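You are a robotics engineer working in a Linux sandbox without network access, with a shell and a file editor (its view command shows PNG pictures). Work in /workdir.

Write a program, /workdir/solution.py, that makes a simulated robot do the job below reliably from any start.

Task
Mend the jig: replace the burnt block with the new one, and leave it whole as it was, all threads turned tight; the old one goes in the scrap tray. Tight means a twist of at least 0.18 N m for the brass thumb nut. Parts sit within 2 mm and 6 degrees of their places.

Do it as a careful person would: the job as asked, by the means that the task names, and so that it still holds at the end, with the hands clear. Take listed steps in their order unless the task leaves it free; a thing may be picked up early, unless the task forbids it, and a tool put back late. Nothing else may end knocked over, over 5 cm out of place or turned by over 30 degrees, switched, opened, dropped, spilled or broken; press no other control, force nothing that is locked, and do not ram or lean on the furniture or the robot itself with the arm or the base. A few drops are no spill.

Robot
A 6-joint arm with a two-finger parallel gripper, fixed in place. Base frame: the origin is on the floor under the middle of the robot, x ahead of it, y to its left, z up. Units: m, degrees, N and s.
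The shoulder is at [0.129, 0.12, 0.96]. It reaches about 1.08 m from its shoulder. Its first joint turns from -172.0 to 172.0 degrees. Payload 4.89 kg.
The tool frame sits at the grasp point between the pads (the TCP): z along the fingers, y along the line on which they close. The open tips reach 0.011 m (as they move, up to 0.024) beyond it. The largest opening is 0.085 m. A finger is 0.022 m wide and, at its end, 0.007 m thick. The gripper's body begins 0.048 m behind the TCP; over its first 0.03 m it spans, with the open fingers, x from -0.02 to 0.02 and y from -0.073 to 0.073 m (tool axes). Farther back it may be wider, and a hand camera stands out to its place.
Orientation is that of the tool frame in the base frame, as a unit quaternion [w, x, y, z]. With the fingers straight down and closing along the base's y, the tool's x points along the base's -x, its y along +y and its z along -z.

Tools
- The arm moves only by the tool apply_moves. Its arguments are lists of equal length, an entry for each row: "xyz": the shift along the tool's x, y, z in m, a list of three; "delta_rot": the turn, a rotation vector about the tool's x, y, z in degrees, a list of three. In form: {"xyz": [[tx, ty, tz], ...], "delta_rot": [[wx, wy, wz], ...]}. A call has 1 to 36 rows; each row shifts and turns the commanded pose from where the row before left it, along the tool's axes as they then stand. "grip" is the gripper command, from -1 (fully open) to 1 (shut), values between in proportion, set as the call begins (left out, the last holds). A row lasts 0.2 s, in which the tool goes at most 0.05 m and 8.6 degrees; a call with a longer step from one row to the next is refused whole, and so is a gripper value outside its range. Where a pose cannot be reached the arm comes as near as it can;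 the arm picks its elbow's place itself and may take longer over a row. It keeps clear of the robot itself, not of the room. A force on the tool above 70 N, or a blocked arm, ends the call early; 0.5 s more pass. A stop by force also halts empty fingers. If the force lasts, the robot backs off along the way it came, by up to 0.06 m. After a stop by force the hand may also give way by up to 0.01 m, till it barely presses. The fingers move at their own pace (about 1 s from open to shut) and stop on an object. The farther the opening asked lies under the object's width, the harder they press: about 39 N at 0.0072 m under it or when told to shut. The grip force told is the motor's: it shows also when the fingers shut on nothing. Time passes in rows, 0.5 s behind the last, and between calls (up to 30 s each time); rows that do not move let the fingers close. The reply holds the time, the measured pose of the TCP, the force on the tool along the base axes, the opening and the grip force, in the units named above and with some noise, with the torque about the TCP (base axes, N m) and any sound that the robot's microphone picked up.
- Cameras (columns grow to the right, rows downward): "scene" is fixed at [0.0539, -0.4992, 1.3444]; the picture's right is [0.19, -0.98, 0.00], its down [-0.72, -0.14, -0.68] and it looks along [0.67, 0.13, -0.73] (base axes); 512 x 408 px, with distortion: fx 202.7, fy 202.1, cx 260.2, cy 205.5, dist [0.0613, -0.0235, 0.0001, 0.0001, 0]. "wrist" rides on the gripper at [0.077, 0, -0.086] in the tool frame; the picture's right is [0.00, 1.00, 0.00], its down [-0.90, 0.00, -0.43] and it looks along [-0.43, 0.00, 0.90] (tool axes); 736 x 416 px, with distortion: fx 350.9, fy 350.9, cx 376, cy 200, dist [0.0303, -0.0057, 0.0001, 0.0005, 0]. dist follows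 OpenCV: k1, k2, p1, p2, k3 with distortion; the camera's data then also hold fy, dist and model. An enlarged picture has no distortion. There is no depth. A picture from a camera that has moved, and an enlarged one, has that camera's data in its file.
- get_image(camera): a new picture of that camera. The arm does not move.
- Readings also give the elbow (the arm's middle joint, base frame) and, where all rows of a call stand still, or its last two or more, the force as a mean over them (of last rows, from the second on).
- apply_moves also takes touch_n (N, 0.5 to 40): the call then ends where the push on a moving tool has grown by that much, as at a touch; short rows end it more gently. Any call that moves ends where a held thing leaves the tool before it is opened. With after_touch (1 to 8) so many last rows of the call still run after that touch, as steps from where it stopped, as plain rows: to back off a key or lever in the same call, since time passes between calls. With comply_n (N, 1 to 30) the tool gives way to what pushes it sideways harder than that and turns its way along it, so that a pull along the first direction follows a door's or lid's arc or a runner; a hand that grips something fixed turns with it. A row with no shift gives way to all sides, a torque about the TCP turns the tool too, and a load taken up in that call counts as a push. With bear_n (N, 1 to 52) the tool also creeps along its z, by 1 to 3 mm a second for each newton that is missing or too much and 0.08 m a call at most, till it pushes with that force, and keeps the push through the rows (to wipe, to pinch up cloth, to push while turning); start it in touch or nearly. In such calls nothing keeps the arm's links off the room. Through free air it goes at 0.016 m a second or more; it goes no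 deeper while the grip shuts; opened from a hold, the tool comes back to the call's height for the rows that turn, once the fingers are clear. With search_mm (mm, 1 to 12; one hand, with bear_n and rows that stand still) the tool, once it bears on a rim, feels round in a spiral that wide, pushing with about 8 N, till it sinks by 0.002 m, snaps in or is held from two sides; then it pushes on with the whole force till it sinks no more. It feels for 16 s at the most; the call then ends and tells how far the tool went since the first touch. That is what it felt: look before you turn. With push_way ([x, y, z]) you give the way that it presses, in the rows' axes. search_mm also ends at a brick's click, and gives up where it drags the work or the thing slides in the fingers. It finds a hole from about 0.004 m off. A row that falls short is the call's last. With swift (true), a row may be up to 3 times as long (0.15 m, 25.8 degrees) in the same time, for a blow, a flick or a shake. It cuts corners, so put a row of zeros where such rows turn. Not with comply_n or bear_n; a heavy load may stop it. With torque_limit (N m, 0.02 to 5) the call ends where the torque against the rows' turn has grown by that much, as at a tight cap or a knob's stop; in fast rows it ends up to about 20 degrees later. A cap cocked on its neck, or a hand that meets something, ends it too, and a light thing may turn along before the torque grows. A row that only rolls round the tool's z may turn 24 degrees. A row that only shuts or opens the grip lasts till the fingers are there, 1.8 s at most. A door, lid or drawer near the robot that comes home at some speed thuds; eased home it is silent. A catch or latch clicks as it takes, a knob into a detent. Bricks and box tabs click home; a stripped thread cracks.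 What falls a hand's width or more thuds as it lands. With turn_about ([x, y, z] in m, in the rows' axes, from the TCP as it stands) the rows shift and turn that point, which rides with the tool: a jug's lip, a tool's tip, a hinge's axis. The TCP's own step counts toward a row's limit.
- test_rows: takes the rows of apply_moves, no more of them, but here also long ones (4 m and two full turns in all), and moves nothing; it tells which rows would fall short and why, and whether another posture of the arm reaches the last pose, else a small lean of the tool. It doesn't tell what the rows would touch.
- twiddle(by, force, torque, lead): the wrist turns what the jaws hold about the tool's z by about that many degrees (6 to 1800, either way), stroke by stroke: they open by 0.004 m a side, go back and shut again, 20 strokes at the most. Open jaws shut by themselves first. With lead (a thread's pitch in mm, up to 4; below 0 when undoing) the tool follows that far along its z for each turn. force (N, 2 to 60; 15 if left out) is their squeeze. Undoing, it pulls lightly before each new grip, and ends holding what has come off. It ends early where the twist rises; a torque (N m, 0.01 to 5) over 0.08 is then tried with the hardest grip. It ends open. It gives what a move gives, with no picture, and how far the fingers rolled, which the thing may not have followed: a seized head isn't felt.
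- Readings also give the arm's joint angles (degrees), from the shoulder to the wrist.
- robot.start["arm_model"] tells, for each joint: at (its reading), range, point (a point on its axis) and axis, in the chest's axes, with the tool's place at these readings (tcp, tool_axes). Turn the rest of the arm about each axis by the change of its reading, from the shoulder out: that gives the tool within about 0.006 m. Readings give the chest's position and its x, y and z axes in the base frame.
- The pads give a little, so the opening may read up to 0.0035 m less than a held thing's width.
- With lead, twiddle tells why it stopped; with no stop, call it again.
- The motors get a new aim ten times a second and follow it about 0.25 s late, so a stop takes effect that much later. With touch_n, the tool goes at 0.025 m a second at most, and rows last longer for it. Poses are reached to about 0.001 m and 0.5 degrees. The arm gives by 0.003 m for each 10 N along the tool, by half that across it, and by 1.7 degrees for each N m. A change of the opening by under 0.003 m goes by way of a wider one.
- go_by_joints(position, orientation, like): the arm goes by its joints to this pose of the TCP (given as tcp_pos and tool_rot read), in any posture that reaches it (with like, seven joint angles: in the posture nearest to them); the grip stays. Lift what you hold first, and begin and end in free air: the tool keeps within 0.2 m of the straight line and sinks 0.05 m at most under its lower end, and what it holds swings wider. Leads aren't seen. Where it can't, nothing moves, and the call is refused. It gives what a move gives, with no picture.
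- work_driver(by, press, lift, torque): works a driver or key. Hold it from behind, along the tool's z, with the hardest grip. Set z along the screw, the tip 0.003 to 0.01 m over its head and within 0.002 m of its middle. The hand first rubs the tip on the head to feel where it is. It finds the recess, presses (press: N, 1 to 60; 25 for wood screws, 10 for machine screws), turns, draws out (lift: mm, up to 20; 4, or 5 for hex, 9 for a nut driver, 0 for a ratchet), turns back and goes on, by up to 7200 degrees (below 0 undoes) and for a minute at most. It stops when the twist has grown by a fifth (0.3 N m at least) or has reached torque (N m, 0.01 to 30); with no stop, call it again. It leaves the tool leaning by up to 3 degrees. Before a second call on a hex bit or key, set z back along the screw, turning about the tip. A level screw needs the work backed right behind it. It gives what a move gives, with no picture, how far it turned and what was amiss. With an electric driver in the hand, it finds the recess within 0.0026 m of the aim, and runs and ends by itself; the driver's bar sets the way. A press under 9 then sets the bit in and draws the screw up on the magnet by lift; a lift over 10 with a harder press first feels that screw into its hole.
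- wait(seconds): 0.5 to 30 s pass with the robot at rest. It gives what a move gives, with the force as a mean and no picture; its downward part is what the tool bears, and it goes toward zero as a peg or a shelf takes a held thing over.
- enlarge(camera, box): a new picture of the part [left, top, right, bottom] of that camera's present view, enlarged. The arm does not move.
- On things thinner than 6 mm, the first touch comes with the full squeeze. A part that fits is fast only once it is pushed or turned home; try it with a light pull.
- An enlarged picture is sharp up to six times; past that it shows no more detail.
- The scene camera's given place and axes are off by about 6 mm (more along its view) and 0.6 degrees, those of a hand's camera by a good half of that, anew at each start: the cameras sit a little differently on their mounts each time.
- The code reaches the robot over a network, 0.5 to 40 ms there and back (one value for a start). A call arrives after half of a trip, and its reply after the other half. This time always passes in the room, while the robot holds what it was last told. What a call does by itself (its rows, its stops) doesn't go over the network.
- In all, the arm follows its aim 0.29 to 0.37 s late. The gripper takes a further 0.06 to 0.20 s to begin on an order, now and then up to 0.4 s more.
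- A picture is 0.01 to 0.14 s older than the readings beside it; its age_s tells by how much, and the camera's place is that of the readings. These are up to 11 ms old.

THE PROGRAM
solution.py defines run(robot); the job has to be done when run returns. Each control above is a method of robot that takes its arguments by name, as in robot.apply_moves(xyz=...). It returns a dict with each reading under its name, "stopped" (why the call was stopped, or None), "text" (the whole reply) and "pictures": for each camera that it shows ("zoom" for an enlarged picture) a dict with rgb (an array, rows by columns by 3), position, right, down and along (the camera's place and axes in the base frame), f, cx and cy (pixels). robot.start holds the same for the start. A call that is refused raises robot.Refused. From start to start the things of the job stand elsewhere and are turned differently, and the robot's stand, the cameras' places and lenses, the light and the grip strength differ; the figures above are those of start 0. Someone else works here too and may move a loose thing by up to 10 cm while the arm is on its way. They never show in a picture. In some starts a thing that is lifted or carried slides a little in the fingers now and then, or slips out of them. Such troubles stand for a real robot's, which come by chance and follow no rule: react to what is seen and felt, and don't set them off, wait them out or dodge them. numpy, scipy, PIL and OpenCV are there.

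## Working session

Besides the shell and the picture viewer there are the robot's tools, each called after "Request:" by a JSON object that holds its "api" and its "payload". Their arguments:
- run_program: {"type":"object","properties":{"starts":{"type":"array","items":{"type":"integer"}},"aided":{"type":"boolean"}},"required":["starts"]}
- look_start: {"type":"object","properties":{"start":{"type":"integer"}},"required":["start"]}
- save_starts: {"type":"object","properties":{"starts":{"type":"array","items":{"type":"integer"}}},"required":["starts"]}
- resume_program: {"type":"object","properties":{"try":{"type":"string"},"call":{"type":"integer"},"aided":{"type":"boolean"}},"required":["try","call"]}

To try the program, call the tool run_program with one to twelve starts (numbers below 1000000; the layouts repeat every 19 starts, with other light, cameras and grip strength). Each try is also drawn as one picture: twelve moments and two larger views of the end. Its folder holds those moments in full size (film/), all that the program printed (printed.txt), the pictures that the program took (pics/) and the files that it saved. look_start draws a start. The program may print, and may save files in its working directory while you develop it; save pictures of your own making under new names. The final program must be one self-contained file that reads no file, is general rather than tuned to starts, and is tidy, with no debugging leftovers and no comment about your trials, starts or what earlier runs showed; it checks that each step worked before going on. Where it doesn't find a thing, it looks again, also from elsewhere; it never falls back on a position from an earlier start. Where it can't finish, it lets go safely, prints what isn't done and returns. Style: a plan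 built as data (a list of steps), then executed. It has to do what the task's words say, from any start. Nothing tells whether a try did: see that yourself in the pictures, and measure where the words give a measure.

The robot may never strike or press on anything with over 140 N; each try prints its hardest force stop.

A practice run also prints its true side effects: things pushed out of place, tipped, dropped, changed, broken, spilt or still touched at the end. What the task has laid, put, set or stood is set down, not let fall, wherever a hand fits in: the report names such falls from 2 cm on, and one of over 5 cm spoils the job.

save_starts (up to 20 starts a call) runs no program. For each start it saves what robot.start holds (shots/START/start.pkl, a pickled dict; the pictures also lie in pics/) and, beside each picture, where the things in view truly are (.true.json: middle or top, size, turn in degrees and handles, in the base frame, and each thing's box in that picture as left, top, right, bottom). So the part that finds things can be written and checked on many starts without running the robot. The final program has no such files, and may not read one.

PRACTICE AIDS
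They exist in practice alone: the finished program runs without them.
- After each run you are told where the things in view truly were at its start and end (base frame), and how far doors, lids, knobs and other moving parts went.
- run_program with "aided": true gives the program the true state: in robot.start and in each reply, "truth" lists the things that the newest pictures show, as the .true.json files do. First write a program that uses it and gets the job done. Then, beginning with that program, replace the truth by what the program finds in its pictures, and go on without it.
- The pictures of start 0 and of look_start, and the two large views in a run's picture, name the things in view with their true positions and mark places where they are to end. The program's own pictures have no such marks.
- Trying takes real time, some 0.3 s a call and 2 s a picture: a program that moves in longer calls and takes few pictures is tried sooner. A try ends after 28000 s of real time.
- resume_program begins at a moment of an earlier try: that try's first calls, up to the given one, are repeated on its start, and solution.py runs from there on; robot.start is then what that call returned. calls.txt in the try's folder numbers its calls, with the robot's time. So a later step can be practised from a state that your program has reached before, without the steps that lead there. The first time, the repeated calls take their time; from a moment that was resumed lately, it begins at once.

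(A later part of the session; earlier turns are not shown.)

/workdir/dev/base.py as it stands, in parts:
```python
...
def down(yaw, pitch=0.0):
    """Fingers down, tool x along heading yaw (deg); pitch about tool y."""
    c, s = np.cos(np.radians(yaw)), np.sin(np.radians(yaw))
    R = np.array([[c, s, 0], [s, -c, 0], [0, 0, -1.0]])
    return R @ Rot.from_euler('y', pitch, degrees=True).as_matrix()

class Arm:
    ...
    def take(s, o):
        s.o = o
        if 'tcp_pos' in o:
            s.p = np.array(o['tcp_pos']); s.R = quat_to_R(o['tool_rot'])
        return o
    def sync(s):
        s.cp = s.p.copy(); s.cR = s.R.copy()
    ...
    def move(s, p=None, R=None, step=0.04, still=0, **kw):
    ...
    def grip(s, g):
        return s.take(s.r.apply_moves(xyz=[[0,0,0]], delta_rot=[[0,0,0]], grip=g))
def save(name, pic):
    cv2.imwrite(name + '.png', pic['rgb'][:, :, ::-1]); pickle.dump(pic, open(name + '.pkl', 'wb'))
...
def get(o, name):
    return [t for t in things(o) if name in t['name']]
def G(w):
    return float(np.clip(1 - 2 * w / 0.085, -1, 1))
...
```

Request:
{"api": "resume_program", "payload": {"try": "runs/004_start13", "call": 36, "aided": true}}

```text
start 13: the program ran to its end; ended at 257 s after 9 calls; force stops 0; side effects: tj nut1 is still touched; picture: runs/005_start13/film.png
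truly, at the start (base frame, m): orange clamp plate middle [0.785, 0.134, 0.797], turned -135.0 degrees; new block middle [0.723, 0.224, 0.765], turned -50.0 degrees; brass thumb nut middle [0.819, 0.168, 0.81], turned -135.0 degrees; brass thumb nut middle [0.751, 0.1, 0.81], turned -135.0 degrees; burnt block middle [0.785, 0.134, 0.789], turned -135.0 degrees; scrap tray top [0.687, -0.118, 0.754], turned -142.0 degrees
truly, at the end (base frame, m): orange clamp plate middle [0.785, 0.134, 0.797], turned -135.0 degrees; new block middle [0.723, 0.224, 0.765], turned -50.0 degrees; brass thumb nut middle [0.819, 0.168, 0.81], turned -135.0 degrees; brass thumb nut middle [0.751, 0.1, 0.855], turned -7.0 degrees; burnt block middle [0.785, 0.134, 0.789], turned -135.0 degrees; scrap tray top [0.687, -0.118, 0.754], turned -142.0 degrees; scrap tray middle [0.687, -0.118, 0.765], turned -142.0 degrees; test jig leaflet middle [1.099, 0.29, 0.883], turned -131.0 degrees
06, 0.951, -0.31, 0.003], 'contact_force': [0.0, 0.7, 0.7], 'mean force': [-0.01, -0.07, -0.03], 'wrist_torque': [-0.01, -0.01, 0.02], 'width': 0.0415, 'grasp_force': 0.1, 'joint angles': [-3.0, 37.4, 0.0, 86.8, 124.7, 89.5, -146.8], 'elbow': [0.321, -0.0056, 1.2977], 'chest position': [-0.0001, 0.0001, 0.9599], 'chest axes': [[1.0, 0.0, 0.0], [0.0, 1.0, 0.0], [0.0, 0.0, 1.0]], 'fingers rolled': -720.0, 'strokes': 5}
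[{'name': 'brass thumb nut', 'centre': [0.819, 0.168, 0.81], 'size': [0.028, 0.028, 0.015], 'yaw': -135.0, 'tilt': 0, 'foot_top_z': [0.802, 0.817]}, {'name': 'brass thumb nut', 'centre': [0.751, 0.1, 0.817], 'size': [0.028, 0.028, 0.015], 'yaw': -126.0, 'tilt': 0, 'foot_top_z': [0.81, 0.825]}]
t: 256.2
tcp_pos: [0.7514, 0.1001, 0.841]
tool_rot: [-0.007, 0.951, -0.309, 0.003]
contact_force: [-0.1, 0.5, -0.4]
wrist_torque: [-0.02, 0.02, 0.01]
width: 0.0279
grasp_force: 40.3
joint angles: [-3.1, 37.1, 0.0, 86.5, 124.1, 89.3, -147.0]
elbow: [0.3146, -0.0079, 1.299]
chest position: [-0.0001, 0.0001, 0.9599]
chest axes: [[1.0, 0.0, 0.0], [0.0, 1.0, 0.0], [0.0, 0.0, 1.0]]
fingers rolled: -181.0
strokes: 3
stopped: it has come off its thread and is still held
{'stopped': 'it has come off its thread and is still held', 't': 256.2, 'tcp_pos': [0.7514, 0.1001, 0.841], 'tool_rot': [-0.007, 0.951, -0.309, 0.003], 'contact_force': [-0.1, 0.5, -0.4], 'wrist_torque': [-0.02, 0.02, 0.01], 'width': 0.0279, 'grasp_force': 40.3, 'joint angles': [-3.1, 37.1, 0.0, 86.5, 124.1, 89.3, -147.0], 'elbow': [0.3146, -0.0079, 1.299], 'chest position': [-0.0001, 0.0001, 0.9599], 'chest axes': [[1.0, 0.0, 0.0], [0.0, 1.0, 0.0], [0.0, 0.0, 1.0]], 'fingers rolled': -181.0, 'strokes': 3}
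[{'name': 'brass thumb nut', 'centre': [0.819, 0.168, 0.81], 'size': [0.028, 0.028, 0.015], 'yaw': -135.0, 'tilt': 0, 'foot_top_z': [0.802, 0.817]}, {'name': 'brass thumb nut', 'centre': [0.751, 0.101, 0.823], 'size': [0.028, 0.028, 0.015], 'yaw': -7.0, 'tilt': 1, 'foot_top_z': [0.815, 0.831]}]
up t: 257.1 | tcp_pos: [0.7507, 0.0994, 0.8721] | contact_force: [-0.2, 0.1, -0.2] | wrist_torque: [-0.03, 0.02, 0.02] | width: 0.0279 | grasp_force: 39.9 | joints allow a turn about the tool's z of: [320.0, -20.0]
[{'name': 'brass thumb nut', 'centre': [0.819, 0.168, 0.81], 'size': [0.028, 0.028, 0.015], 'yaw': -135.0, 'tilt': 0, 'foot_top_z': [0.802, 0.817]}, {'name': 'brass thumb nut', 'centre': [0.751, 0.1, 0.855], 'size': [0.028, 0.028, 0.015], 'yaw': -7.0, 'tilt': 1, 'foot_top_z': [0.847, 0.863]}]
```

```bash
cd /workdir; d=$(ls -d runs/* | tail -1); echo $d; cat $d/printed.txt; cat $d/calls.txt | tail -12
```

```text
runs/005_start13
t: 161.0
tcp_pos: [0.7508, 0.1001, 0.8333]
tool_rot: [-0.002, 0.951, -0.31, 0.008]
contact_force: [-0.2, -0.2, 0.4]
mean force: [0.06, -0.15, 0.03]
wrist_torque: [0.0, 0.04, 0.03]
width: 0.0415
grasp_force: 0.0
joint angles: [-2.8, 37.5, 0.0, 87.2, 125.8, 90.0, -146.7]
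elbow: [0.3218, -0.0082, 1.2969]
chest position: [-0.0001, 0.0001, 0.9599]
chest axes: [[1.0, 0.0, 0.0], [0.0, 1.0, 0.0], [0.0, 0.0, 1.0]]
fingers rolled: -730.0
strokes: 5
{'stopped': None, 't': 161.0, 'tcp_pos': [0.7508, 0.1001, 0.8333], 'tool_rot': [-0.002, 0.951, -0.31, 0.008], 'contact_force': [-0.2, -0.2, 0.4], 'mean force': [0.06, -0.15, 0.03], 'wrist_torque': [0.0, 0.04, 0.03], 'width': 0.0415, 'grasp_force': 0.0, 'joint angles': [-2.8, 37.5, 0.0, 87.2, 125.8, 90.0, -146.7], 'elbow': [0.3218, -0.0082, 1.2969], 'chest position': [-0.0001, 0.0001, 0.9599], 'chest axes': [[1.0, 0.0, 0.0], [0.0, 1.0, 0.0], [0.0, 0.0, 1.0]], 'fingers rolled': -730.0, 'strokes': 5}
[{'name': 'brass thumb nut', 'centre': [0.819, 0.168, 0.81], 'size': [0.028, 0.028, 0.015], 'yaw': -135.0, 'tilt': 0, 'foot_top_z': [0.802, 0.817]}, {'name': 'brass thumb nut', 'centre': [0.751, 0.1, 0.815], 'size': [0.028, 0.028, 0.015], 'yaw': -126.0, 'tilt': 0, 'foot_top_z': [0.807, 0.822]}]
t: 227.8
tcp_pos: [0.7505, 0.1006, 0.8356]
tool_rot: [-0.006, 0.951, -0.31, 0.003]
contact_force: [0.0, 0.7, 0.7]
mean force: [-0.01, -0.07, -0.03]
wrist_torque: [-0.01, -0.01, 0.02]
width: 0.0415
grasp_force: 0.1
joint angles: [-3.0, 37.4, 0.0, 86.8, 124.7, 89.5, -146.8]
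elbow: [0.321, -0.0056, 1.2977]
chest position: [-0.0001, 0.0001, 0.9599]
chest axes: [[1.0, 0.0, 0.0], [0.0, 1.0, 0.0], [0.0, 0.0, 1.0]]
fingers rolled: -720.0
strokes: 5
{'stopped': None, 't': 227.8, 'tcp_pos': [0.7505, 0.1006, 0.8356], 'tool_rot': [-0.006, 0.951, -0.31, 0.003], 'contact_force': [0.0, 0.7, 0.7], 'mean force': [-0.01, -0.07, -0.03], 'wrist_torque': [-0.01, -0.01, 0.02], 'width': 0.0415, 'grasp_force': 0.1, 'joint angles': [-3.0, 37.4, 0.0, 86.8, 124.7, 89.5, -146.8], 'elbow': [0.321, -0.0056, 1.2977], 'chest position': [-0.0001, 0.0001, 0.9599], 'chest axes': [[1.0, 0.0, 0.0], [0.0, 1.0, 0.0], [0.0, 0.0, 1.0]], 'fingers rolled': -720.0, 'strokes': 5}
[{'name': 'brass thumb nut', 'centre': [0.819, 0.168, 0.81], 'size': [0.028, 0.028, 0.015], 'yaw': -135.0, 'tilt': 0, 'foot_top_z': [0.802, 0.817]}, {'name': 'brass thumb nut', 'centre': [0.751, 0.1, 0.817], 'size': [0.028, 0.028, 0.015], 'yaw': -126.0, 'tilt': 0, 'foot_top_z': [0.81, 0.825]}]
t: 256.2
tcp_pos: [0.7514, 0.1001, 0.841]
tool_rot: [-0.007, 0.951, -0.309, 0.003]
contact_force: [-0.1, 0.5, -0.4]
wrist_torque: [-0.02, 0.02, 0.01]
width: 0.0279
grasp_force: 40.3
joint angles: [-3.1, 37.1, 0.0, 86.5, 124.1, 89.3, -147.0]
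elbow: [0.3146, -0.0079, 1.299]
chest position: [-0.0001, 0.0001, 0.9599]
chest axes: [[1.0, 0.0, 0.0], [0.0, 1.0, 0.0], [0.0, 0.0, 1.0]]
fingers rolled: -181.0
strokes: 3
stopped: it has come off its thread and is still held
{'stopped': 'it has come off its thread and is still held', 't': 256.2, 'tcp_pos': [0.7514, 0.1001, 0.841], 'tool_rot': [-0.007, 0.951, -0.309, 0.003], 'contact_force': [-0.1, 0.5, -0.4], 'wrist_torque': [-0.02, 0.02, 0.01], 'width': 0.0279, 'grasp_force': 40.3, 'joint angles': [-3.1, 37.1, 0.0, 86.5, 124.1, 89.3, -147.0], 'elbow': [0.3146, -0.0079, 1.299], 'chest position': [-0.0001, 0.0001, 0.9599], 'chest axes': [[1.0, 0.0, 0.0], [0.0, 1.0, 0.0], [0.0, 0.0, 1.0]], 'fingers rolled': -181.0, 'strokes': 3}
[{'name': 'brass thumb nut', 'centre': [0.819, 0.168, 0.81], 'size': [0.028, 0.028, 0.015], 'yaw': -135.0, 'tilt': 0, 'foot_top_z': [0.802, 0.817]}, {'name': 'brass thumb nut', 'centre': [0.751, 0.101, 0.823], 'size': [0.028, 0.028, 0.015], 'yaw': -7.0, 'tilt': 1, 'foot_top_z': [0.815, 0.831]}]
up t: 257.1 | tcp_pos: [0.7507, 0.0994, 0.8721] | contact_force: [-0.2, 0.1, -0.2] | wrist_torque: [-0.03, 0.02, 0.02] | width: 0.0279 | grasp_force: 39.9 | joints allow a turn about the tool's z of: [320.0, -20.0]
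[{'name': 'brass thumb nut', 'centre': [0.819, 0.168, 0.81], 'size': [0.028, 0.028, 0.015], 'yaw': -135.0, 'tilt': 0, 'foot_top_z': [0.802, 0.817]}, {'name': 'brass thumb nut', 'centre': [0.751, 0.1, 0.855], 'size': [0.028, 0.028, 0.015], 'yaw': -7.0, 'tilt': 1, 'foot_top_z': [0.847, 0.863]}]
34 40.9 s apply_moves
35 40.9 s get_image
36 96.3 s twiddle
37 161.0 s twiddle
38 161.0 s get_image
39 227.8 s twiddle
40 227.8 s get_image
41 256.2 s twiddle
42 256.2 s get_image
43 257.1 s apply_moves
44 257.1 s get_image
45 257.2 s enlarge
```

```bash
cd /workdir; ls -l --time-style=full-iso runs/004_start13 runs/005_start13 | cut -c30-; cat > dev/mont.py <<'E'
import sys,cv2,numpy as np
out=sys.argv[1]; cols=int(sys.argv[2]); fs=sys.argv[3:]
ims=[cv2.imread(f) for f in fs]
H=max(i.shape[0] for i in ims);W=max(i.shape[1] for i in ims)
T=[]
for f,i in zip(fs,ims):
    t=np.zeros((H,W,3),np.uint8);t[:i.shape[0],:i.shape[1]]=i
    cv2.putText(t,'/'.join(f.split('/')[-3:]).replace('runs/','').replace('pics/',''),(4,16),0,0.5,(255,0,255),1);T.append(t)
while len(T)%cols:T.append(T[0]*0)
m=np.vstack([np.hstack(T[i:i+cols]) for i in range(0,len(T),cols)])
s=min(1,2000/m.shape[1],2000/m.shape[0])
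cv2.imwrite(out,cv2.resize(m,None,fx=s,fy=s,interpolation=cv2.INTER_AREA))
E
python3 dev/mont.py /tmp/a.png 2 runs/004_start13/n0.png runs/005_start13/{n3,up,jig}.png
```

```text
49 1970-01-01 00:00:00.000000000 +0000 calls.txt
96 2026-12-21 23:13:39.970469843 +0000 film
48 1970-01-01 00:00:00.000000000 +0000 film.png
56 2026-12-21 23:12:32.542323621 +0000 n0.pkl
58 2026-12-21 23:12:32.538467519 +0000 n0.png
56 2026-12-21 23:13:27.654469418 +0000 n1.pkl
98 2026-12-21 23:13:27.650469418 +0000 n1.png
96 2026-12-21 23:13:27.574469415 +0000 pics
53 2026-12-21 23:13:27.654469418 +0000 printed.txt
13 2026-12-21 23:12:00.222660880 +0000 solution.py



912 1970-01-01 00:00:00.000000000 +0000 calls.txt
096 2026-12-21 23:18:27.138479740 +0000 film
779 1970-01-01 00:00:00.000000000 +0000 film.png
280 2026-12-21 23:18:01.078113672 +0000 jig.pkl
735 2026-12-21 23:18:01.074478841 +0000 jig.png
156 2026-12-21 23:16:20.346475370 +0000 n1.pkl
627 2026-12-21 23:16:20.342475370 +0000 n1.png
156 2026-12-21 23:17:25.929583409 +0000 n2.pkl
885 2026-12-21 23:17:25.926477630 +0000 n2.png
156 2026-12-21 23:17:56.554793937 +0000 n3.pkl
761 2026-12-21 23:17:56.550478685 +0000 n3.png
096 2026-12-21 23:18:01.047148037 +0000 pics
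271 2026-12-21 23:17:59.640908530 +0000 printed.txt
947 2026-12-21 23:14:09.350426746 +0000 solution.py
156 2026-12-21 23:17:59.640908530 +0000 up.pkl
940 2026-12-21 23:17:59.638478792 +0000 up.png
```

View /tmp/a.png

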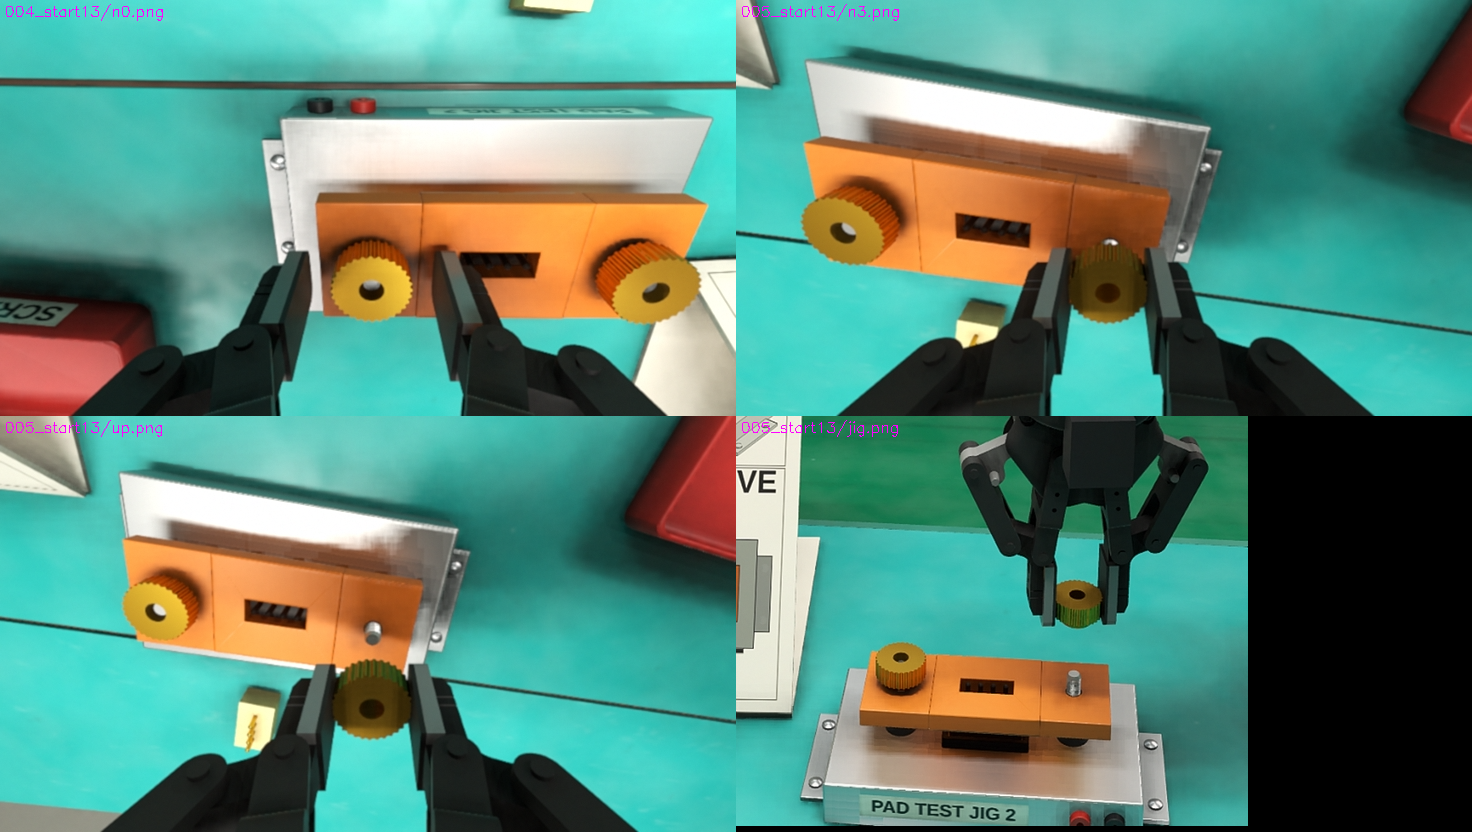

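```bash
cd /workdir; cat >> dev/base.py <<'E'
def heading(R):
    return np.degrees(np.arctan2(R[1, 0], R[0, 0]))
def roll(a, deg, dz=0.0, pre=0, post=0, rate=24.0, **kw):
    """heading += deg, rise dz"""
    n = int(np.ceil(abs(deg) / rate))
    X = [[0, 0, 0]] * pre + [[0, 0, -dz / n]] * n + [[0, 0, 0]] * post
    W = [[0, 0, 0]] * pre + [[0, 0, -deg / n]] * n + [[0, 0, 0]] * post
    o = a.take(a.r.apply_moves(xyz=X, delta_rot=W, **kw))
    if o['stopped']:
        print('STOP', o['stopped']); a.sync()
    else:
        a.cp = a.cp - a.cR[:, 2] * dz; a.cR = a.cR @ Rot.from_euler('z', -deg, degrees=True).as_matrix()
    return o
def turn_to(a, h):
    q = a.o['joint angles']; cur = 180 + q[0] - q[6]
    h = (h - (180 + q[0]) + 180) % 360 - 180 + 180 + q[0]
    if abs(h - cur) > 20: roll(a, h - cur)
    a.move(R=down(h))
def short(tag, a):
    o = a.o
    print('%-10s t %.1f p %s err %s h %.1f tilt %.2f F %s T %s w %.4f g %.0f %s' % (tag, o['t'], o['tcp_pos'], np.round((a.p - a.cp) * 1000, 1), heading(a.R), np.degrees(np.arccos(-a.R[2, 2])), o.get('mean force', o['contact_force']), o['wrist_torque'], o['width'], o['grasp_force'], {k: v for k, v in o.items() if k in ('sound', 'stopped') and v}), [l for l in o['text'].split('\n') if 'ound' in l or 'heard' in l])
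E
cat > dev/e4.py <<'E'
def run(robot):
    a = Arm(robot)
    J = np.array([0.785, 0.134]); n2 = np.array([0.819, 0.168])
    def pic(n, cam='wrist'):
        p = robot.get_image(camera=cam); save(n, p['pictures'][cam]); return p
    def zoom(n): save(n, robot.enlarge(camera='scene', box=[235, 275, 305, 335])['pictures']['zoom'])
    turn_to(a, 180)
    P = [0.62, 0.14]
    a.move([*P, 0.87]); a.move([*P, 0.783]); short('above', a)
    a.move([*P, 0.770], step=0.002, touch_n=3); short('down', a)
    a.grip(G(0.042)); short('open', a)
    a.move([*P, 0.88]); print(get(pic('park'), 'nut'))
    a.move([*n2, 0.88]); turn_to(a, 80)
    a.move([*n2, 0.8275]); short('at', a)
    for i in range(14):
        a.grip(1.0 if i == 0 else G(0.020)); short('grip', a)
        roll(a, 240, 1.25e-3 * 240 / 360, post=2); short('rolled', a)
        if i >= 7:
            z = a.cp.copy()
            a.move(z + [0, 0, 0.002], still=2); short('pull', a)
            if a.o['mean force'][2] > -1.5:
                break
            a.move(z)
        roll(a, -240, pre=2, grip=G(0.038)); short('back', a)
    print(get(pic('off'), 'nut'))
    a.move([*n2, 0.87]); turn_to(a, 180)
    P = [0.62, 0.20]
    a.move([*P, 0.87]); a.move([*P, 0.783]); short('above', a)
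    a.move([*P, 0.770], step=0.002, touch_n=3); short('down', a)
    a.grip(G(0.042)); short('open', a)
    a.move([*P, 0.88]); print(get(pic('park2'), 'nut'))
    a.move([*J, 0.88], grip=G(0.07)); turn_to(a, 225); pic('plate0')
    a.move([*J, 0.814]); short('at plate', a); pic('plate1')
    a.grip(1); short('grip', a); pic('plate2')
    a.move([*J, 0.835], step=0.005, touch_n=8); short('lift', a)
    a.move([*J, 0.86]); print(get(pic('plate3'), 'plate')); zoom('plate3z')
    P = [0.65, 0.32]
    a.move([*P, 0.86]); a.move([*P, 0.780]); short('above', a)
    a.move([*P, 0.765], step=0.002, touch_n=3); short('down', a)
    a.grip(G(0.07)); short('open', a)
    a.move([*P, 0.86]); print(get(pic('park3'), 'plate'))
    a.move([*J, 0.86], grip=G(0.045)); pic('bare0'); zoom('bare0z')
    turn_to(a, 135); pic('bare1'); turn_to(a, 225)
    a.move([*J, 0.807]); short('at block', a); pic('block1')
    a.grip(1); short('grip', a); pic('block2')
    a.move([*J, 0.82], step=0.005, touch_n=8); short('lift', a)
    a.move([*J, 0.86]); print(get(pic('block3'), 'burnt')); zoom('block3z')
    P = [0.687, -0.118]
    a.move([*P, 0.86]); turn_to(a, 218); pic('tray0'); a.move([*P, 0.795]); short('above', a)
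    a.move([*P, 0.775], step=0.002, touch_n=3); short('down', a)
    a.grip(G(0.04)); short('open', a)
    a.move([*P, 0.86]); print(get(pic('tray1'), 'burnt'))
    a.move([*J, 0.86], grip=-1); turn_to(a, 225); pic('empty0'); zoom('empty0z')
    save('empty0w', robot.enlarge(camera='wrist', box=[276, 100, 476, 260])['pictures']['zoom'])
    turn_to(a, 135); pic('empty1')
    save('empty1w', robot.enlarge(camera='wrist', box=[236, 130, 516, 290])['pictures']['zoom'])
    a.move([*J, 0.83], down(135, -30)); pic('empty2')
    a.move([*J, 0.86], down(135))
E
cat dev/base.py dev/e4.py > solution.py
```

```text
(no output)
```

Request:
{"api": "resume_program", "payload": {"try": "runs/005_start13", "call": 43, "aided": true}}

```text
start 13: the program ran to its end; ended at 404 s after 105 calls; force stops 0; side effects: none; picture: runs/006_start13/film.png
truly, at the start (base frame, m): orange clamp plate middle [0.785, 0.134, 0.797], turned -135.0 degrees; new block middle [0.723, 0.224, 0.765], turned -50.0 degrees; brass thumb nut middle [0.819, 0.168, 0.81], turned -135.0 degrees; brass thumb nut middle [0.751, 0.1, 0.81], turned -135.0 degrees; burnt block middle [0.785, 0.134, 0.789], turned -135.0 degrees; scrap tray top [0.687, -0.118, 0.754], turned -142.0 degrees
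truly, at the end (base frame, m): orange clamp plate middle [0.649, 0.32, 0.755], turned -135.0 degrees; new block middle [0.723, 0.224, 0.765], turned -50.0 degrees; brass thumb nut middle [0.619, 0.199, 0.757], turned 88.0 degrees; brass thumb nut middle [0.621, 0.14, 0.757], turned -151.0 degrees; burnt block middle [0.687, -0.118, 0.769], turned -142.0 degrees; scrap tray top [0.687, -0.118, 0.754], turned -142.0 degrees; scrap tray middle [0.687, -0.118, 0.765], turned -142.0 degrees; test jig leaflet middle [1.099, 0.29, 0.883], turned -131.0 degrees
785, 0.134, 0.844], 'size': [0.136, 0.052, 0.01], 'yaw': -135.0, 'tilt': 0, 'foot_top_z': [0.839, 0.849]}]
above      t 370.0 p [0.6501, 0.321, 0.7798] err [ 0.1  1.  -0.2] h -134.8 tilt 0.11 F [-0.6, -0.6, -0.9] T [0.01, 0.0, -0.01] w 0.0521 g 39 {} []
STOP stopped in row 8: the force on the tool changed by as much as was asked; the commanded pose now lies on the row's line, as far along as the tool got
down       t 372.0 p [0.6503, 0.321, 0.7709] err [0. 0. 0.] h -134.8 tilt 0.00 F [0.3, 1.2, -0.5] T [0.01, -0.02, 0.01] w 0.0521 g 39 {'stopped': "stopped in row 8: the force on the tool changed by as much as was asked; the commanded pose now lies on the row's line, as far along as the tool got"} []
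open       t 373.3 p [0.6498, 0.3205, 0.7707] err [-0.5 -0.5 -0.2] h -134.8 tilt 0.00 F [-0.08, -0.23, -0.06] T [0.0, 0.0, 0.02] w 0.0698 g 0 {} []
[{'name': 'orange clamp plate', 'centre': [0.649, 0.32, 0.755], 'size': [0.136, 0.052, 0.01], 'yaw': -135.0, 'tilt': 0, 'foot_top_z': [0.75, 0.76]}]
at block   t 382.1 p [0.7853, 0.1334, 0.806] err [ 0.3 -0.6 -1. ] h -135.1 tilt 0.26 F [-0.3, 0.6, -0.4] T [-0.02, 0.01, 0.02] w 0.0452 g 0 {} []
grip       t 383.6 p [0.7849, 0.1339, 0.806] err [-0.1 -0.1 -1. ] h -135.1 tilt 0.34 F [-1.37, 1.31, 0.37] T [0.02, 0.07, -0.01] w 0.0241 g 40 {} []
lift       t 384.9 p [0.7852, 0.134, 0.8185] err [ 0.2  0.  -1.5] h -135.1 tilt 0.23 F [-0.7, -0.2, 0.2] T [-0.01, 0.02, 0.01] w 0.0241 g 40 {} ['heard: pop']
[{'name': 'burnt block', 'centre': [0.785, 0.133, 0.842], 'size': [0.04, 0.024, 0.03], 'yaw': -135.0, 'tilt': 0, 'foot_top_z': [0.827, 0.857]}]
above      t 389.9 p [0.687, -0.1181, 0.7933] err [ 0.  -0.1 -1.7] h -142.1 tilt 0.23 F [-0.5, -0.3, -0.7] T [0.01, 0.0, 0.0] w 0.0241 g 40 {} []
STOP stopped in row 7: the force on the tool changed by as much as was asked; the commanded pose now lies on the row's line, as far along as the tool got
down       t 391.8 p [0.6869, -0.1183, 0.7856] err [0. 0. 0.] h -142.1 tilt 0.23 F [0.2, 0.6, 0.3] T [0.01, -0.02, -0.02] w 0.0241 g 40 {'stopped': "stopped in row 7: the force on the tool changed by as much as was asked; the commanded pose now lies on the row's line, as far along as the tool got"} []
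open       t 393.0 p [0.6869, -0.1182, 0.7856] err [0.  0.1 0. ] h -142.1 tilt 0.23 F [0.36, 0.08, -0.14] T [0.01, -0.01, -0.02] w 0.0395 g 0 {} []
[{'name': 'burnt block', 'centre': [0.687, -0.118, 0.769], 'size': [0.04, 0.024, 0.03], 'yaw': -142.0, 'tilt': 0, 'foot_top_z': [0.754, 0.783]}]
```

```bash
cd /workdir; d=$(ls -d runs/* | tail -1); echo $d; cat $d/printed.txt
```

```text
runs/006_start13
above      t 262.6 p [0.621, 0.1402, 0.7813] err [ 1.   0.2 -1.7] h -179.7 tilt 0.26 F [-0.1, -0.2, -0.2] T [-0.01, 0.02, -0.03] w 0.0280 g 40 {} []
STOP stopped in row 6: the force on the tool changed by as much as was asked; the commanded pose now lies on the row's line, as far along as the tool got
down       t 264.2 p [0.621, 0.1401, 0.7752] err [0. 0. 0.] h -179.7 tilt 0.26 F [-0.4, -0.3, 0.0] T [0.03, 0.01, -0.03] w 0.0280 g 40 {'stopped': "stopped in row 6: the force on the tool changed by as much as was asked; the commanded pose now lies on the row's line, as far along as the tool got"} []
open       t 265.5 p [0.621, 0.1401, 0.7752] err [0. 0. 0.] h -179.7 tilt 0.26 F [0.04, 0.05, -0.2] T [0.02, 0.02, 0.01] w 0.0427 g 0 {} []
[{'name': 'brass thumb nut', 'centre': [0.819, 0.168, 0.81], 'size': [0.028, 0.028, 0.015], 'yaw': -135.0, 'tilt': 0, 'foot_top_z': [0.802, 0.817]}, {'name': 'brass thumb nut', 'centre': [0.621, 0.14, 0.757], 'size': [0.028, 0.028, 0.015], 'yaw': -151.0, 'tilt': 0, 'foot_top_z': [0.75, 0.765]}]
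at         t 272.1 p [0.818, 0.1684, 0.8275] err [-1.   0.4  0. ] h 79.7 tilt 0.11 F [0.6, -0.8, -0.1] T [-0.01, -0.05, 0.03] w 0.0427 g 0 {} []
grip       t 273.6 p [0.8188, 0.1679, 0.828] err [-0.2 -0.1  0.5] h 79.6 tilt 0.11 F [1.71, -0.11, 0.07] T [0.05, -0.04, -0.03] w 0.0274 g 40 {} []
rolled     t 276.6 p [0.8188, 0.1681, 0.8287] err [-0.2  0.1  0.4] h -39.9 tilt 0.16 F [2.6, 2.49, 0.0] T [0.0, 0.01, -0.04] w 0.0274 g 40 {} []
back       t 279.8 p [0.8188, 0.1675, 0.8283] err [-0.2 -0.5 -0. ] h 79.4 tilt 0.26 F [-0.5, -0.4, 0.8] T [0.03, -0.02, -0.01] w 0.0385 g 0 {} []
grip       t 281.9 p [0.8187, 0.1676, 0.8285] err [-0.3 -0.4  0.2] h 79.9 tilt 0.11 F [-0.28, 0.01, 0.14] T [-0.04, 0.05, 0.0] w 0.0275 g 40 {} []
rolled     t 284.9 p [0.8184, 0.1686, 0.8296] err [-0.6  0.6  0.4] h -39.8 tilt 0.16 F [-0.91, 2.77, 0.52] T [0.0, -0.01, -0.02] w 0.0275 g 39 {} []
back       t 288.4 p [0.8189, 0.1672, 0.8286] err [-0.1 -0.8 -0.6] h 79.7 tilt 0.11 F [0.4, 0.3, -0.5] T [0.02, 0.0, -0.01] w 0.0384 g 0 {} []
grip       t 290.4 p [0.8186, 0.1672, 0.8298] err [-0.4 -0.8  0.6] h 79.7 tilt 0.11 F [-0.59, 0.03, 1.43] T [-0.01, -0.03, -0.02] w 0.0280 g 39 {} []
rolled     t 293.4 p [0.8183, 0.1686, 0.8305] err [-0.7  0.6  0.5] h -40.1 tilt 0.16 F [-0.76, 3.26, 0.86] T [0.01, -0.03, -0.05] w 0.0280 g 39 {} []
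back       t 296.9 p [0.8182, 0.168, 0.8303] err [-0.8  0.   0.3] h 79.6 tilt 0.23 F [0.3, 0.5, -0.2] T [-0.02, 0.01, 0.03] w 0.0381 g 0 {} []
grip       t 298.7 p [0.8189, 0.1678, 0.8304] err [-0.1 -0.2  0.4] h 80.0 tilt 0.11 F [0.88, -0.07, 0.27] T [-0.02, -0.01, 0.0] w 0.0280 g 39 {} []
rolled     t 301.8 p [0.8188, 0.1682, 0.8314] err [-0.2  0.2  0.6] h -40.0 tilt 0.16 F [2.58, 2.05, 0.31] T [-0.01, 0.05, 0.01] w 0.0280 g 39 {} []
back       t 305.0 p [0.8188, 0.1673, 0.8312] err [-0.2 -0.7  0.4] h 79.6 tilt 0.00 F [0.5, -0.5, -0.4] T [0.01, -0.04, 0.01] w 0.0383 g 0 {} []
grip       t 306.9 p [0.8188, 0.1673, 0.8313] err [-0.2 -0.7  0.5] h 79.6 tilt 0.00 F [0.22, 0.04, 0.1] T [-0.01, 0.0, -0.04] w 0.0280 g 39 {} []
rolled     t 309.9 p [0.8184, 0.1685, 0.8325] err [-0.6  0.5  0.8] h -40.1 tilt 0.11 F [-0.32, 3.0, 0.47] T [0.03, -0.01, -0.01] w 0.0280 g 39 {} []
back       t 313.3 p [0.819, 0.1677, 0.8325] err [ 0.  -0.3  0.8] h 79.9 tilt 0.26 F [0.6, -0.8, 0.0] T [0.02, 0.03, 0.02] w 0.0384 g 0 {} []
grip       t 315.4 p [0.8191, 0.1677, 0.8326] err [ 0.1 -0.3  0.9] h 79.8 tilt 0.26 F [0.21, 0.02, 0.16] T [-0.01, 0.07, -0.02] w 0.0279 g 39 {} []
rolled     t 318.4 p [0.8185, 0.1684, 0.8335] err [-0.5  0.4  1. ] h -39.8 tilt 0.11 F [-1.89, 2.26, 0.46] T [0.03, -0.02, 0.05] w 0.0279 g 39 {} []
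back       t 321.7 p [0.8187, 0.1675, 0.8331] err [-0.3 -0.5  0.6] h 79.7 tilt 0.36 F [-0.5, 0.0, -0.3] T [0.01, -0.03, -0.03] w 0.0384 g 0 {} []
grip       t 323.7 p [0.8188, 0.1676, 0.8333] err [-0.2 -0.4  0.8] h 79.6 tilt 0.36 F [0.16, 0.09, 0.16] T [-0.02, 0.02, -0.02] w 0.0280 g 39 {} []
rolled     t 326.8 p [0.8184, 0.1687, 0.8345] err [-0.6  0.7  1.2] h -40.1 tilt 0.23 F [-0.95, 3.36, 0.61] T [0.02, 0.03, -0.02] w 0.0280 g 39 {} []
back       t 330.2 p [0.8188, 0.1678, 0.8346] err [-0.2 -0.2  1.3] h 79.8 tilt 0.23 F [0.6, 0.7, -0.5] T [0.05, 0.01, 0.01] w 0.0376 g 0 {} []
grip       t 332.1 p [0.8187, 0.1678, 0.8348] err [-0.3 -0.2  1.5] h 79.8 tilt 0.23 F [-0.21, 0.04, 0.18] T [0.02, 0.01, 0.0] w 0.0281 g 39 {} []
rolled     t 335.1 p [0.8187, 0.1685, 0.8355] err [-0.3  0.5  1.3] h -39.8 tilt 0.26 F [-2.42, 1.41, 0.42] T [0.02, -0.01, -0.04] w 0.0281 g 39 {} []
pull       t 336.3 p [0.8187, 0.1685, 0.8355] err [-0.3  0.5 -0.7] h -40.1 tilt 0.16 F [0.16, 0.58, -4.65] T [0.05, -0.03, 0.04] w 0.0281 g 39 {} []
back       t 340.4 p [0.8186, 0.1675, 0.835] err [-0.4 -0.5  0.8] h 79.9 tilt 0.11 F [-0.2, -0.3, -0.1] T [-0.01, -0.04, 0.04] w 0.0377 g 0 {} []
grip       t 342.2 p [0.8189, 0.1674, 0.8352] err [-0.1 -0.6  1. ] h 79.8 tilt 0.16 F [0.53, 0.09, 0.17] T [0.0, 0.01, -0.01] w 0.0279 g 39 {} []
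rolled     t 345.3 p [0.8187, 0.1684, 0.836] err [-0.3  0.4  1. ] h -40.0 tilt 0.11 F [-1.55, 2.38, 0.67] T [0.02, 0.03, 0.01] w 0.0279 g 38 {} []
pull       t 346.5 p [0.8188, 0.1683, 0.8373] err [-0.2  0.3  0.3] h -40.1 tilt 0.26 F [-2.04, 2.33, -0.64] T [0.04, 0.03, 0.0] w 0.0279 g 39 {} []
[{'name': 'brass thumb nut', 'centre': [0.819, 0.168, 0.819], 'size': [0.028, 0.028, 0.015], 'yaw': -132.0, 'tilt': 0, 'foot_top_z': [0.811, 0.826]}, {'name': 'brass thumb nut', 'centre': [0.621, 0.14, 0.757], 'size': [0.028, 0.028, 0.015], 'yaw': -151.0, 'tilt': 0, 'foot_top_z': [0.75, 0.765]}]
above      t 353.2 p [0.6194, 0.1995, 0.784] err [-0.6 -0.5  1. ] h 179.5 tilt 0.23 F [1.2, 0.7, -1.2] T [0.02, 0.01, 0.01] w 0.0279 g 38 {} []
STOP stopped in row 7: the force on the tool changed by as much as was asked; the commanded pose now lies on the row's line, as far along as the tool got
down       t 355.2 p [0.6194, 0.1996, 0.7763] err [0. 0. 0.] h 179.5 tilt 0.23 F [-0.2, 0.5, 0.6] T [0.05, -0.01, -0.01] w 0.0279 g 39 {'stopped': "stopped in row 7: the force on the tool changed by as much as was asked; the commanded pose now lies on the row's line, as far along as the tool got"} []
open       t 356.4 p [0.6193, 0.1996, 0.7763] err [-0.1  0.   0. ] h 179.5 tilt 0.23 F [-0.02, -0.08, -0.03] T [0.0, -0.01, 0.01] w 0.0431 g 0 {} []
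[{'name': 'brass thumb nut', 'centre': [0.619, 0.199, 0.757], 'size': [0.028, 0.028, 0.015], 'yaw': 88.0, 'tilt': 0, 'foot_top_z': [0.75, 0.765]}, {'name': 'brass thumb nut', 'centre': [0.621, 0.14, 0.757], 'size': [0.028, 0.028, 0.015], 'yaw': -151.0, 'tilt': 0, 'foot_top_z': [0.75, 0.765]}]
at plate   t 362.3 p [0.7852, 0.1364, 0.8129] err [ 0.2  2.4 -1.1] h -135.0 tilt 0.11 F [0.4, 0.0, 0.1] T [0.0, 0.03, -0.01] w 0.0707 g 0 {} []
grip       t 364.4 p [0.7857, 0.136, 0.8133] err [ 0.7  2.  -0.7] h -134.8 tilt 0.11 F [1.86, -1.28, -0.07] T [0.02, 0.0, -0.03] w 0.0521 g 39 {} []
lift       t 366.1 p [0.7852, 0.1355, 0.8348] err [ 0.2  1.5 -0.2] h -134.8 tilt 0.00 F [0.4, 0.4, -1.2] T [0.01, -0.02, 0.01] w 0.0521 g 39 {} []
[{'name': 'orange clamp plate', 'centre': [0.785, 0.134, 0.844], 'size': [0.136, 0.052, 0.01], 'yaw': -135.0, 'tilt': 0, 'foot_top_z': [0.839, 0.849]}]
above      t 370.0 p [0.6501, 0.321, 0.7798] err [ 0.1  1.  -0.2] h -134.8 tilt 0.11 F [-0.6, -0.6, -0.9] T [0.01, 0.0, -0.01] w 0.0521 g 39 {} []
STOP stopped in row 8: the force on the tool changed by as much as was asked; the commanded pose now lies on the row's line, as far along as the tool got
down       t 372.0 p [0.6503, 0.321, 0.7709] err [0. 0. 0.] h -134.8 tilt 0.00 F [0.3, 1.2, -0.5] T [0.01, -0.02, 0.01] w 0.0521 g 39 {'stopped': "stopped in row 8: the force on the tool changed by as much as was asked; the commanded pose now lies on the row's line, as far along as the tool got"} []
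open       t 373.3 p [0.6498, 0.3205, 0.7707] err [-0.5 -0.5 -0.2] h -134.8 tilt 0.00 F [-0.08, -0.23, -0.06] T [0.0, 0.0, 0.02] w 0.0698 g 0 {} []
[{'name': 'orange clamp plate', 'centre': [0.649, 0.32, 0.755], 'size': [0.136, 0.052, 0.01], 'yaw': -135.0, 'tilt': 0, 'foot_top_z': [0.75, 0.76]}]
at block   t 382.1 p [0.7853, 0.1334, 0.806] err [ 0.3 -0.6 -1. ] h -135.1 tilt 0.26 F [-0.3, 0.6, -0.4] T [-0.02, 0.01, 0.02] w 0.0452 g 0 {} []
grip       t 383.6 p [0.7849, 0.1339, 0.806] err [-0.1 -0.1 -1. ] h -135.1 tilt 0.34 F [-1.37, 1.31, 0.37] T [0.02, 0.07, -0.01] w 0.0241 g 40 {} []
lift       t 384.9 p [0.7852, 0.134, 0.8185] err [ 0.2  0.  -1.5] h -135.1 tilt 0.23 F [-0.7, -0.2, 0.2] T [-0.01, 0.02, 0.01] w 0.0241 g 40 {} ['heard: pop']
[{'name': 'burnt block', 'centre': [0.785, 0.133, 0.842], 'size': [0.04, 0.024, 0.03], 'yaw': -135.0, 'tilt': 0, 'foot_top_z': [0.827, 0.857]}]
above      t 389.9 p [0.687, -0.1181, 0.7933] err [ 0.  -0.1 -1.7] h -142.1 tilt 0.23 F [-0.5, -0.3, -0.7] T [0.01, 0.0, 0.0] w 0.0241 g 40 {} []
STOP stopped in row 7: the force on the tool changed by as much as was asked; the commanded pose now lies on the row's line, as far along as the tool got
down       t 391.8 p [0.6869, -0.1183, 0.7856] err [0. 0. 0.] h -142.1 tilt 0.23 F [0.2, 0.6, 0.3] T [0.01, -0.02, -0.02] w 0.0241 g 40 {'stopped': "stopped in row 7: the force on the tool changed by as much as was asked; the commanded pose now lies on the row's line, as far along as the tool got"} []
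open       t 393.0 p [0.6869, -0.1182, 0.7856] err [0.  0.1 0. ] h -142.1 tilt 0.23 F [0.36, 0.08, -0.14] T [0.01, -0.01, -0.02] w 0.0395 g 0 {} []
[{'name': 'burnt block', 'centre': [0.687, -0.118, 0.769], 'size': [0.04, 0.024, 0.03], 'yaw': -142.0, 'tilt': 0, 'foot_top_z': [0.754, 0.783]}]
```

```bash
cd /workdir; python3 dev/mont.py /tmp/a.png 3 runs/006_start13/{park2,plate1,plate3,plate3z,park3,bare0,bare0z,bare1,block2,block3,tray1,empty0}.png;  python3 dev/mont.py /tmp/b.png 2 runs/006_start13/{empty0w,empty1w,empty2,empty0z,empty1,block3z}.png
```

```text
(no output)
```

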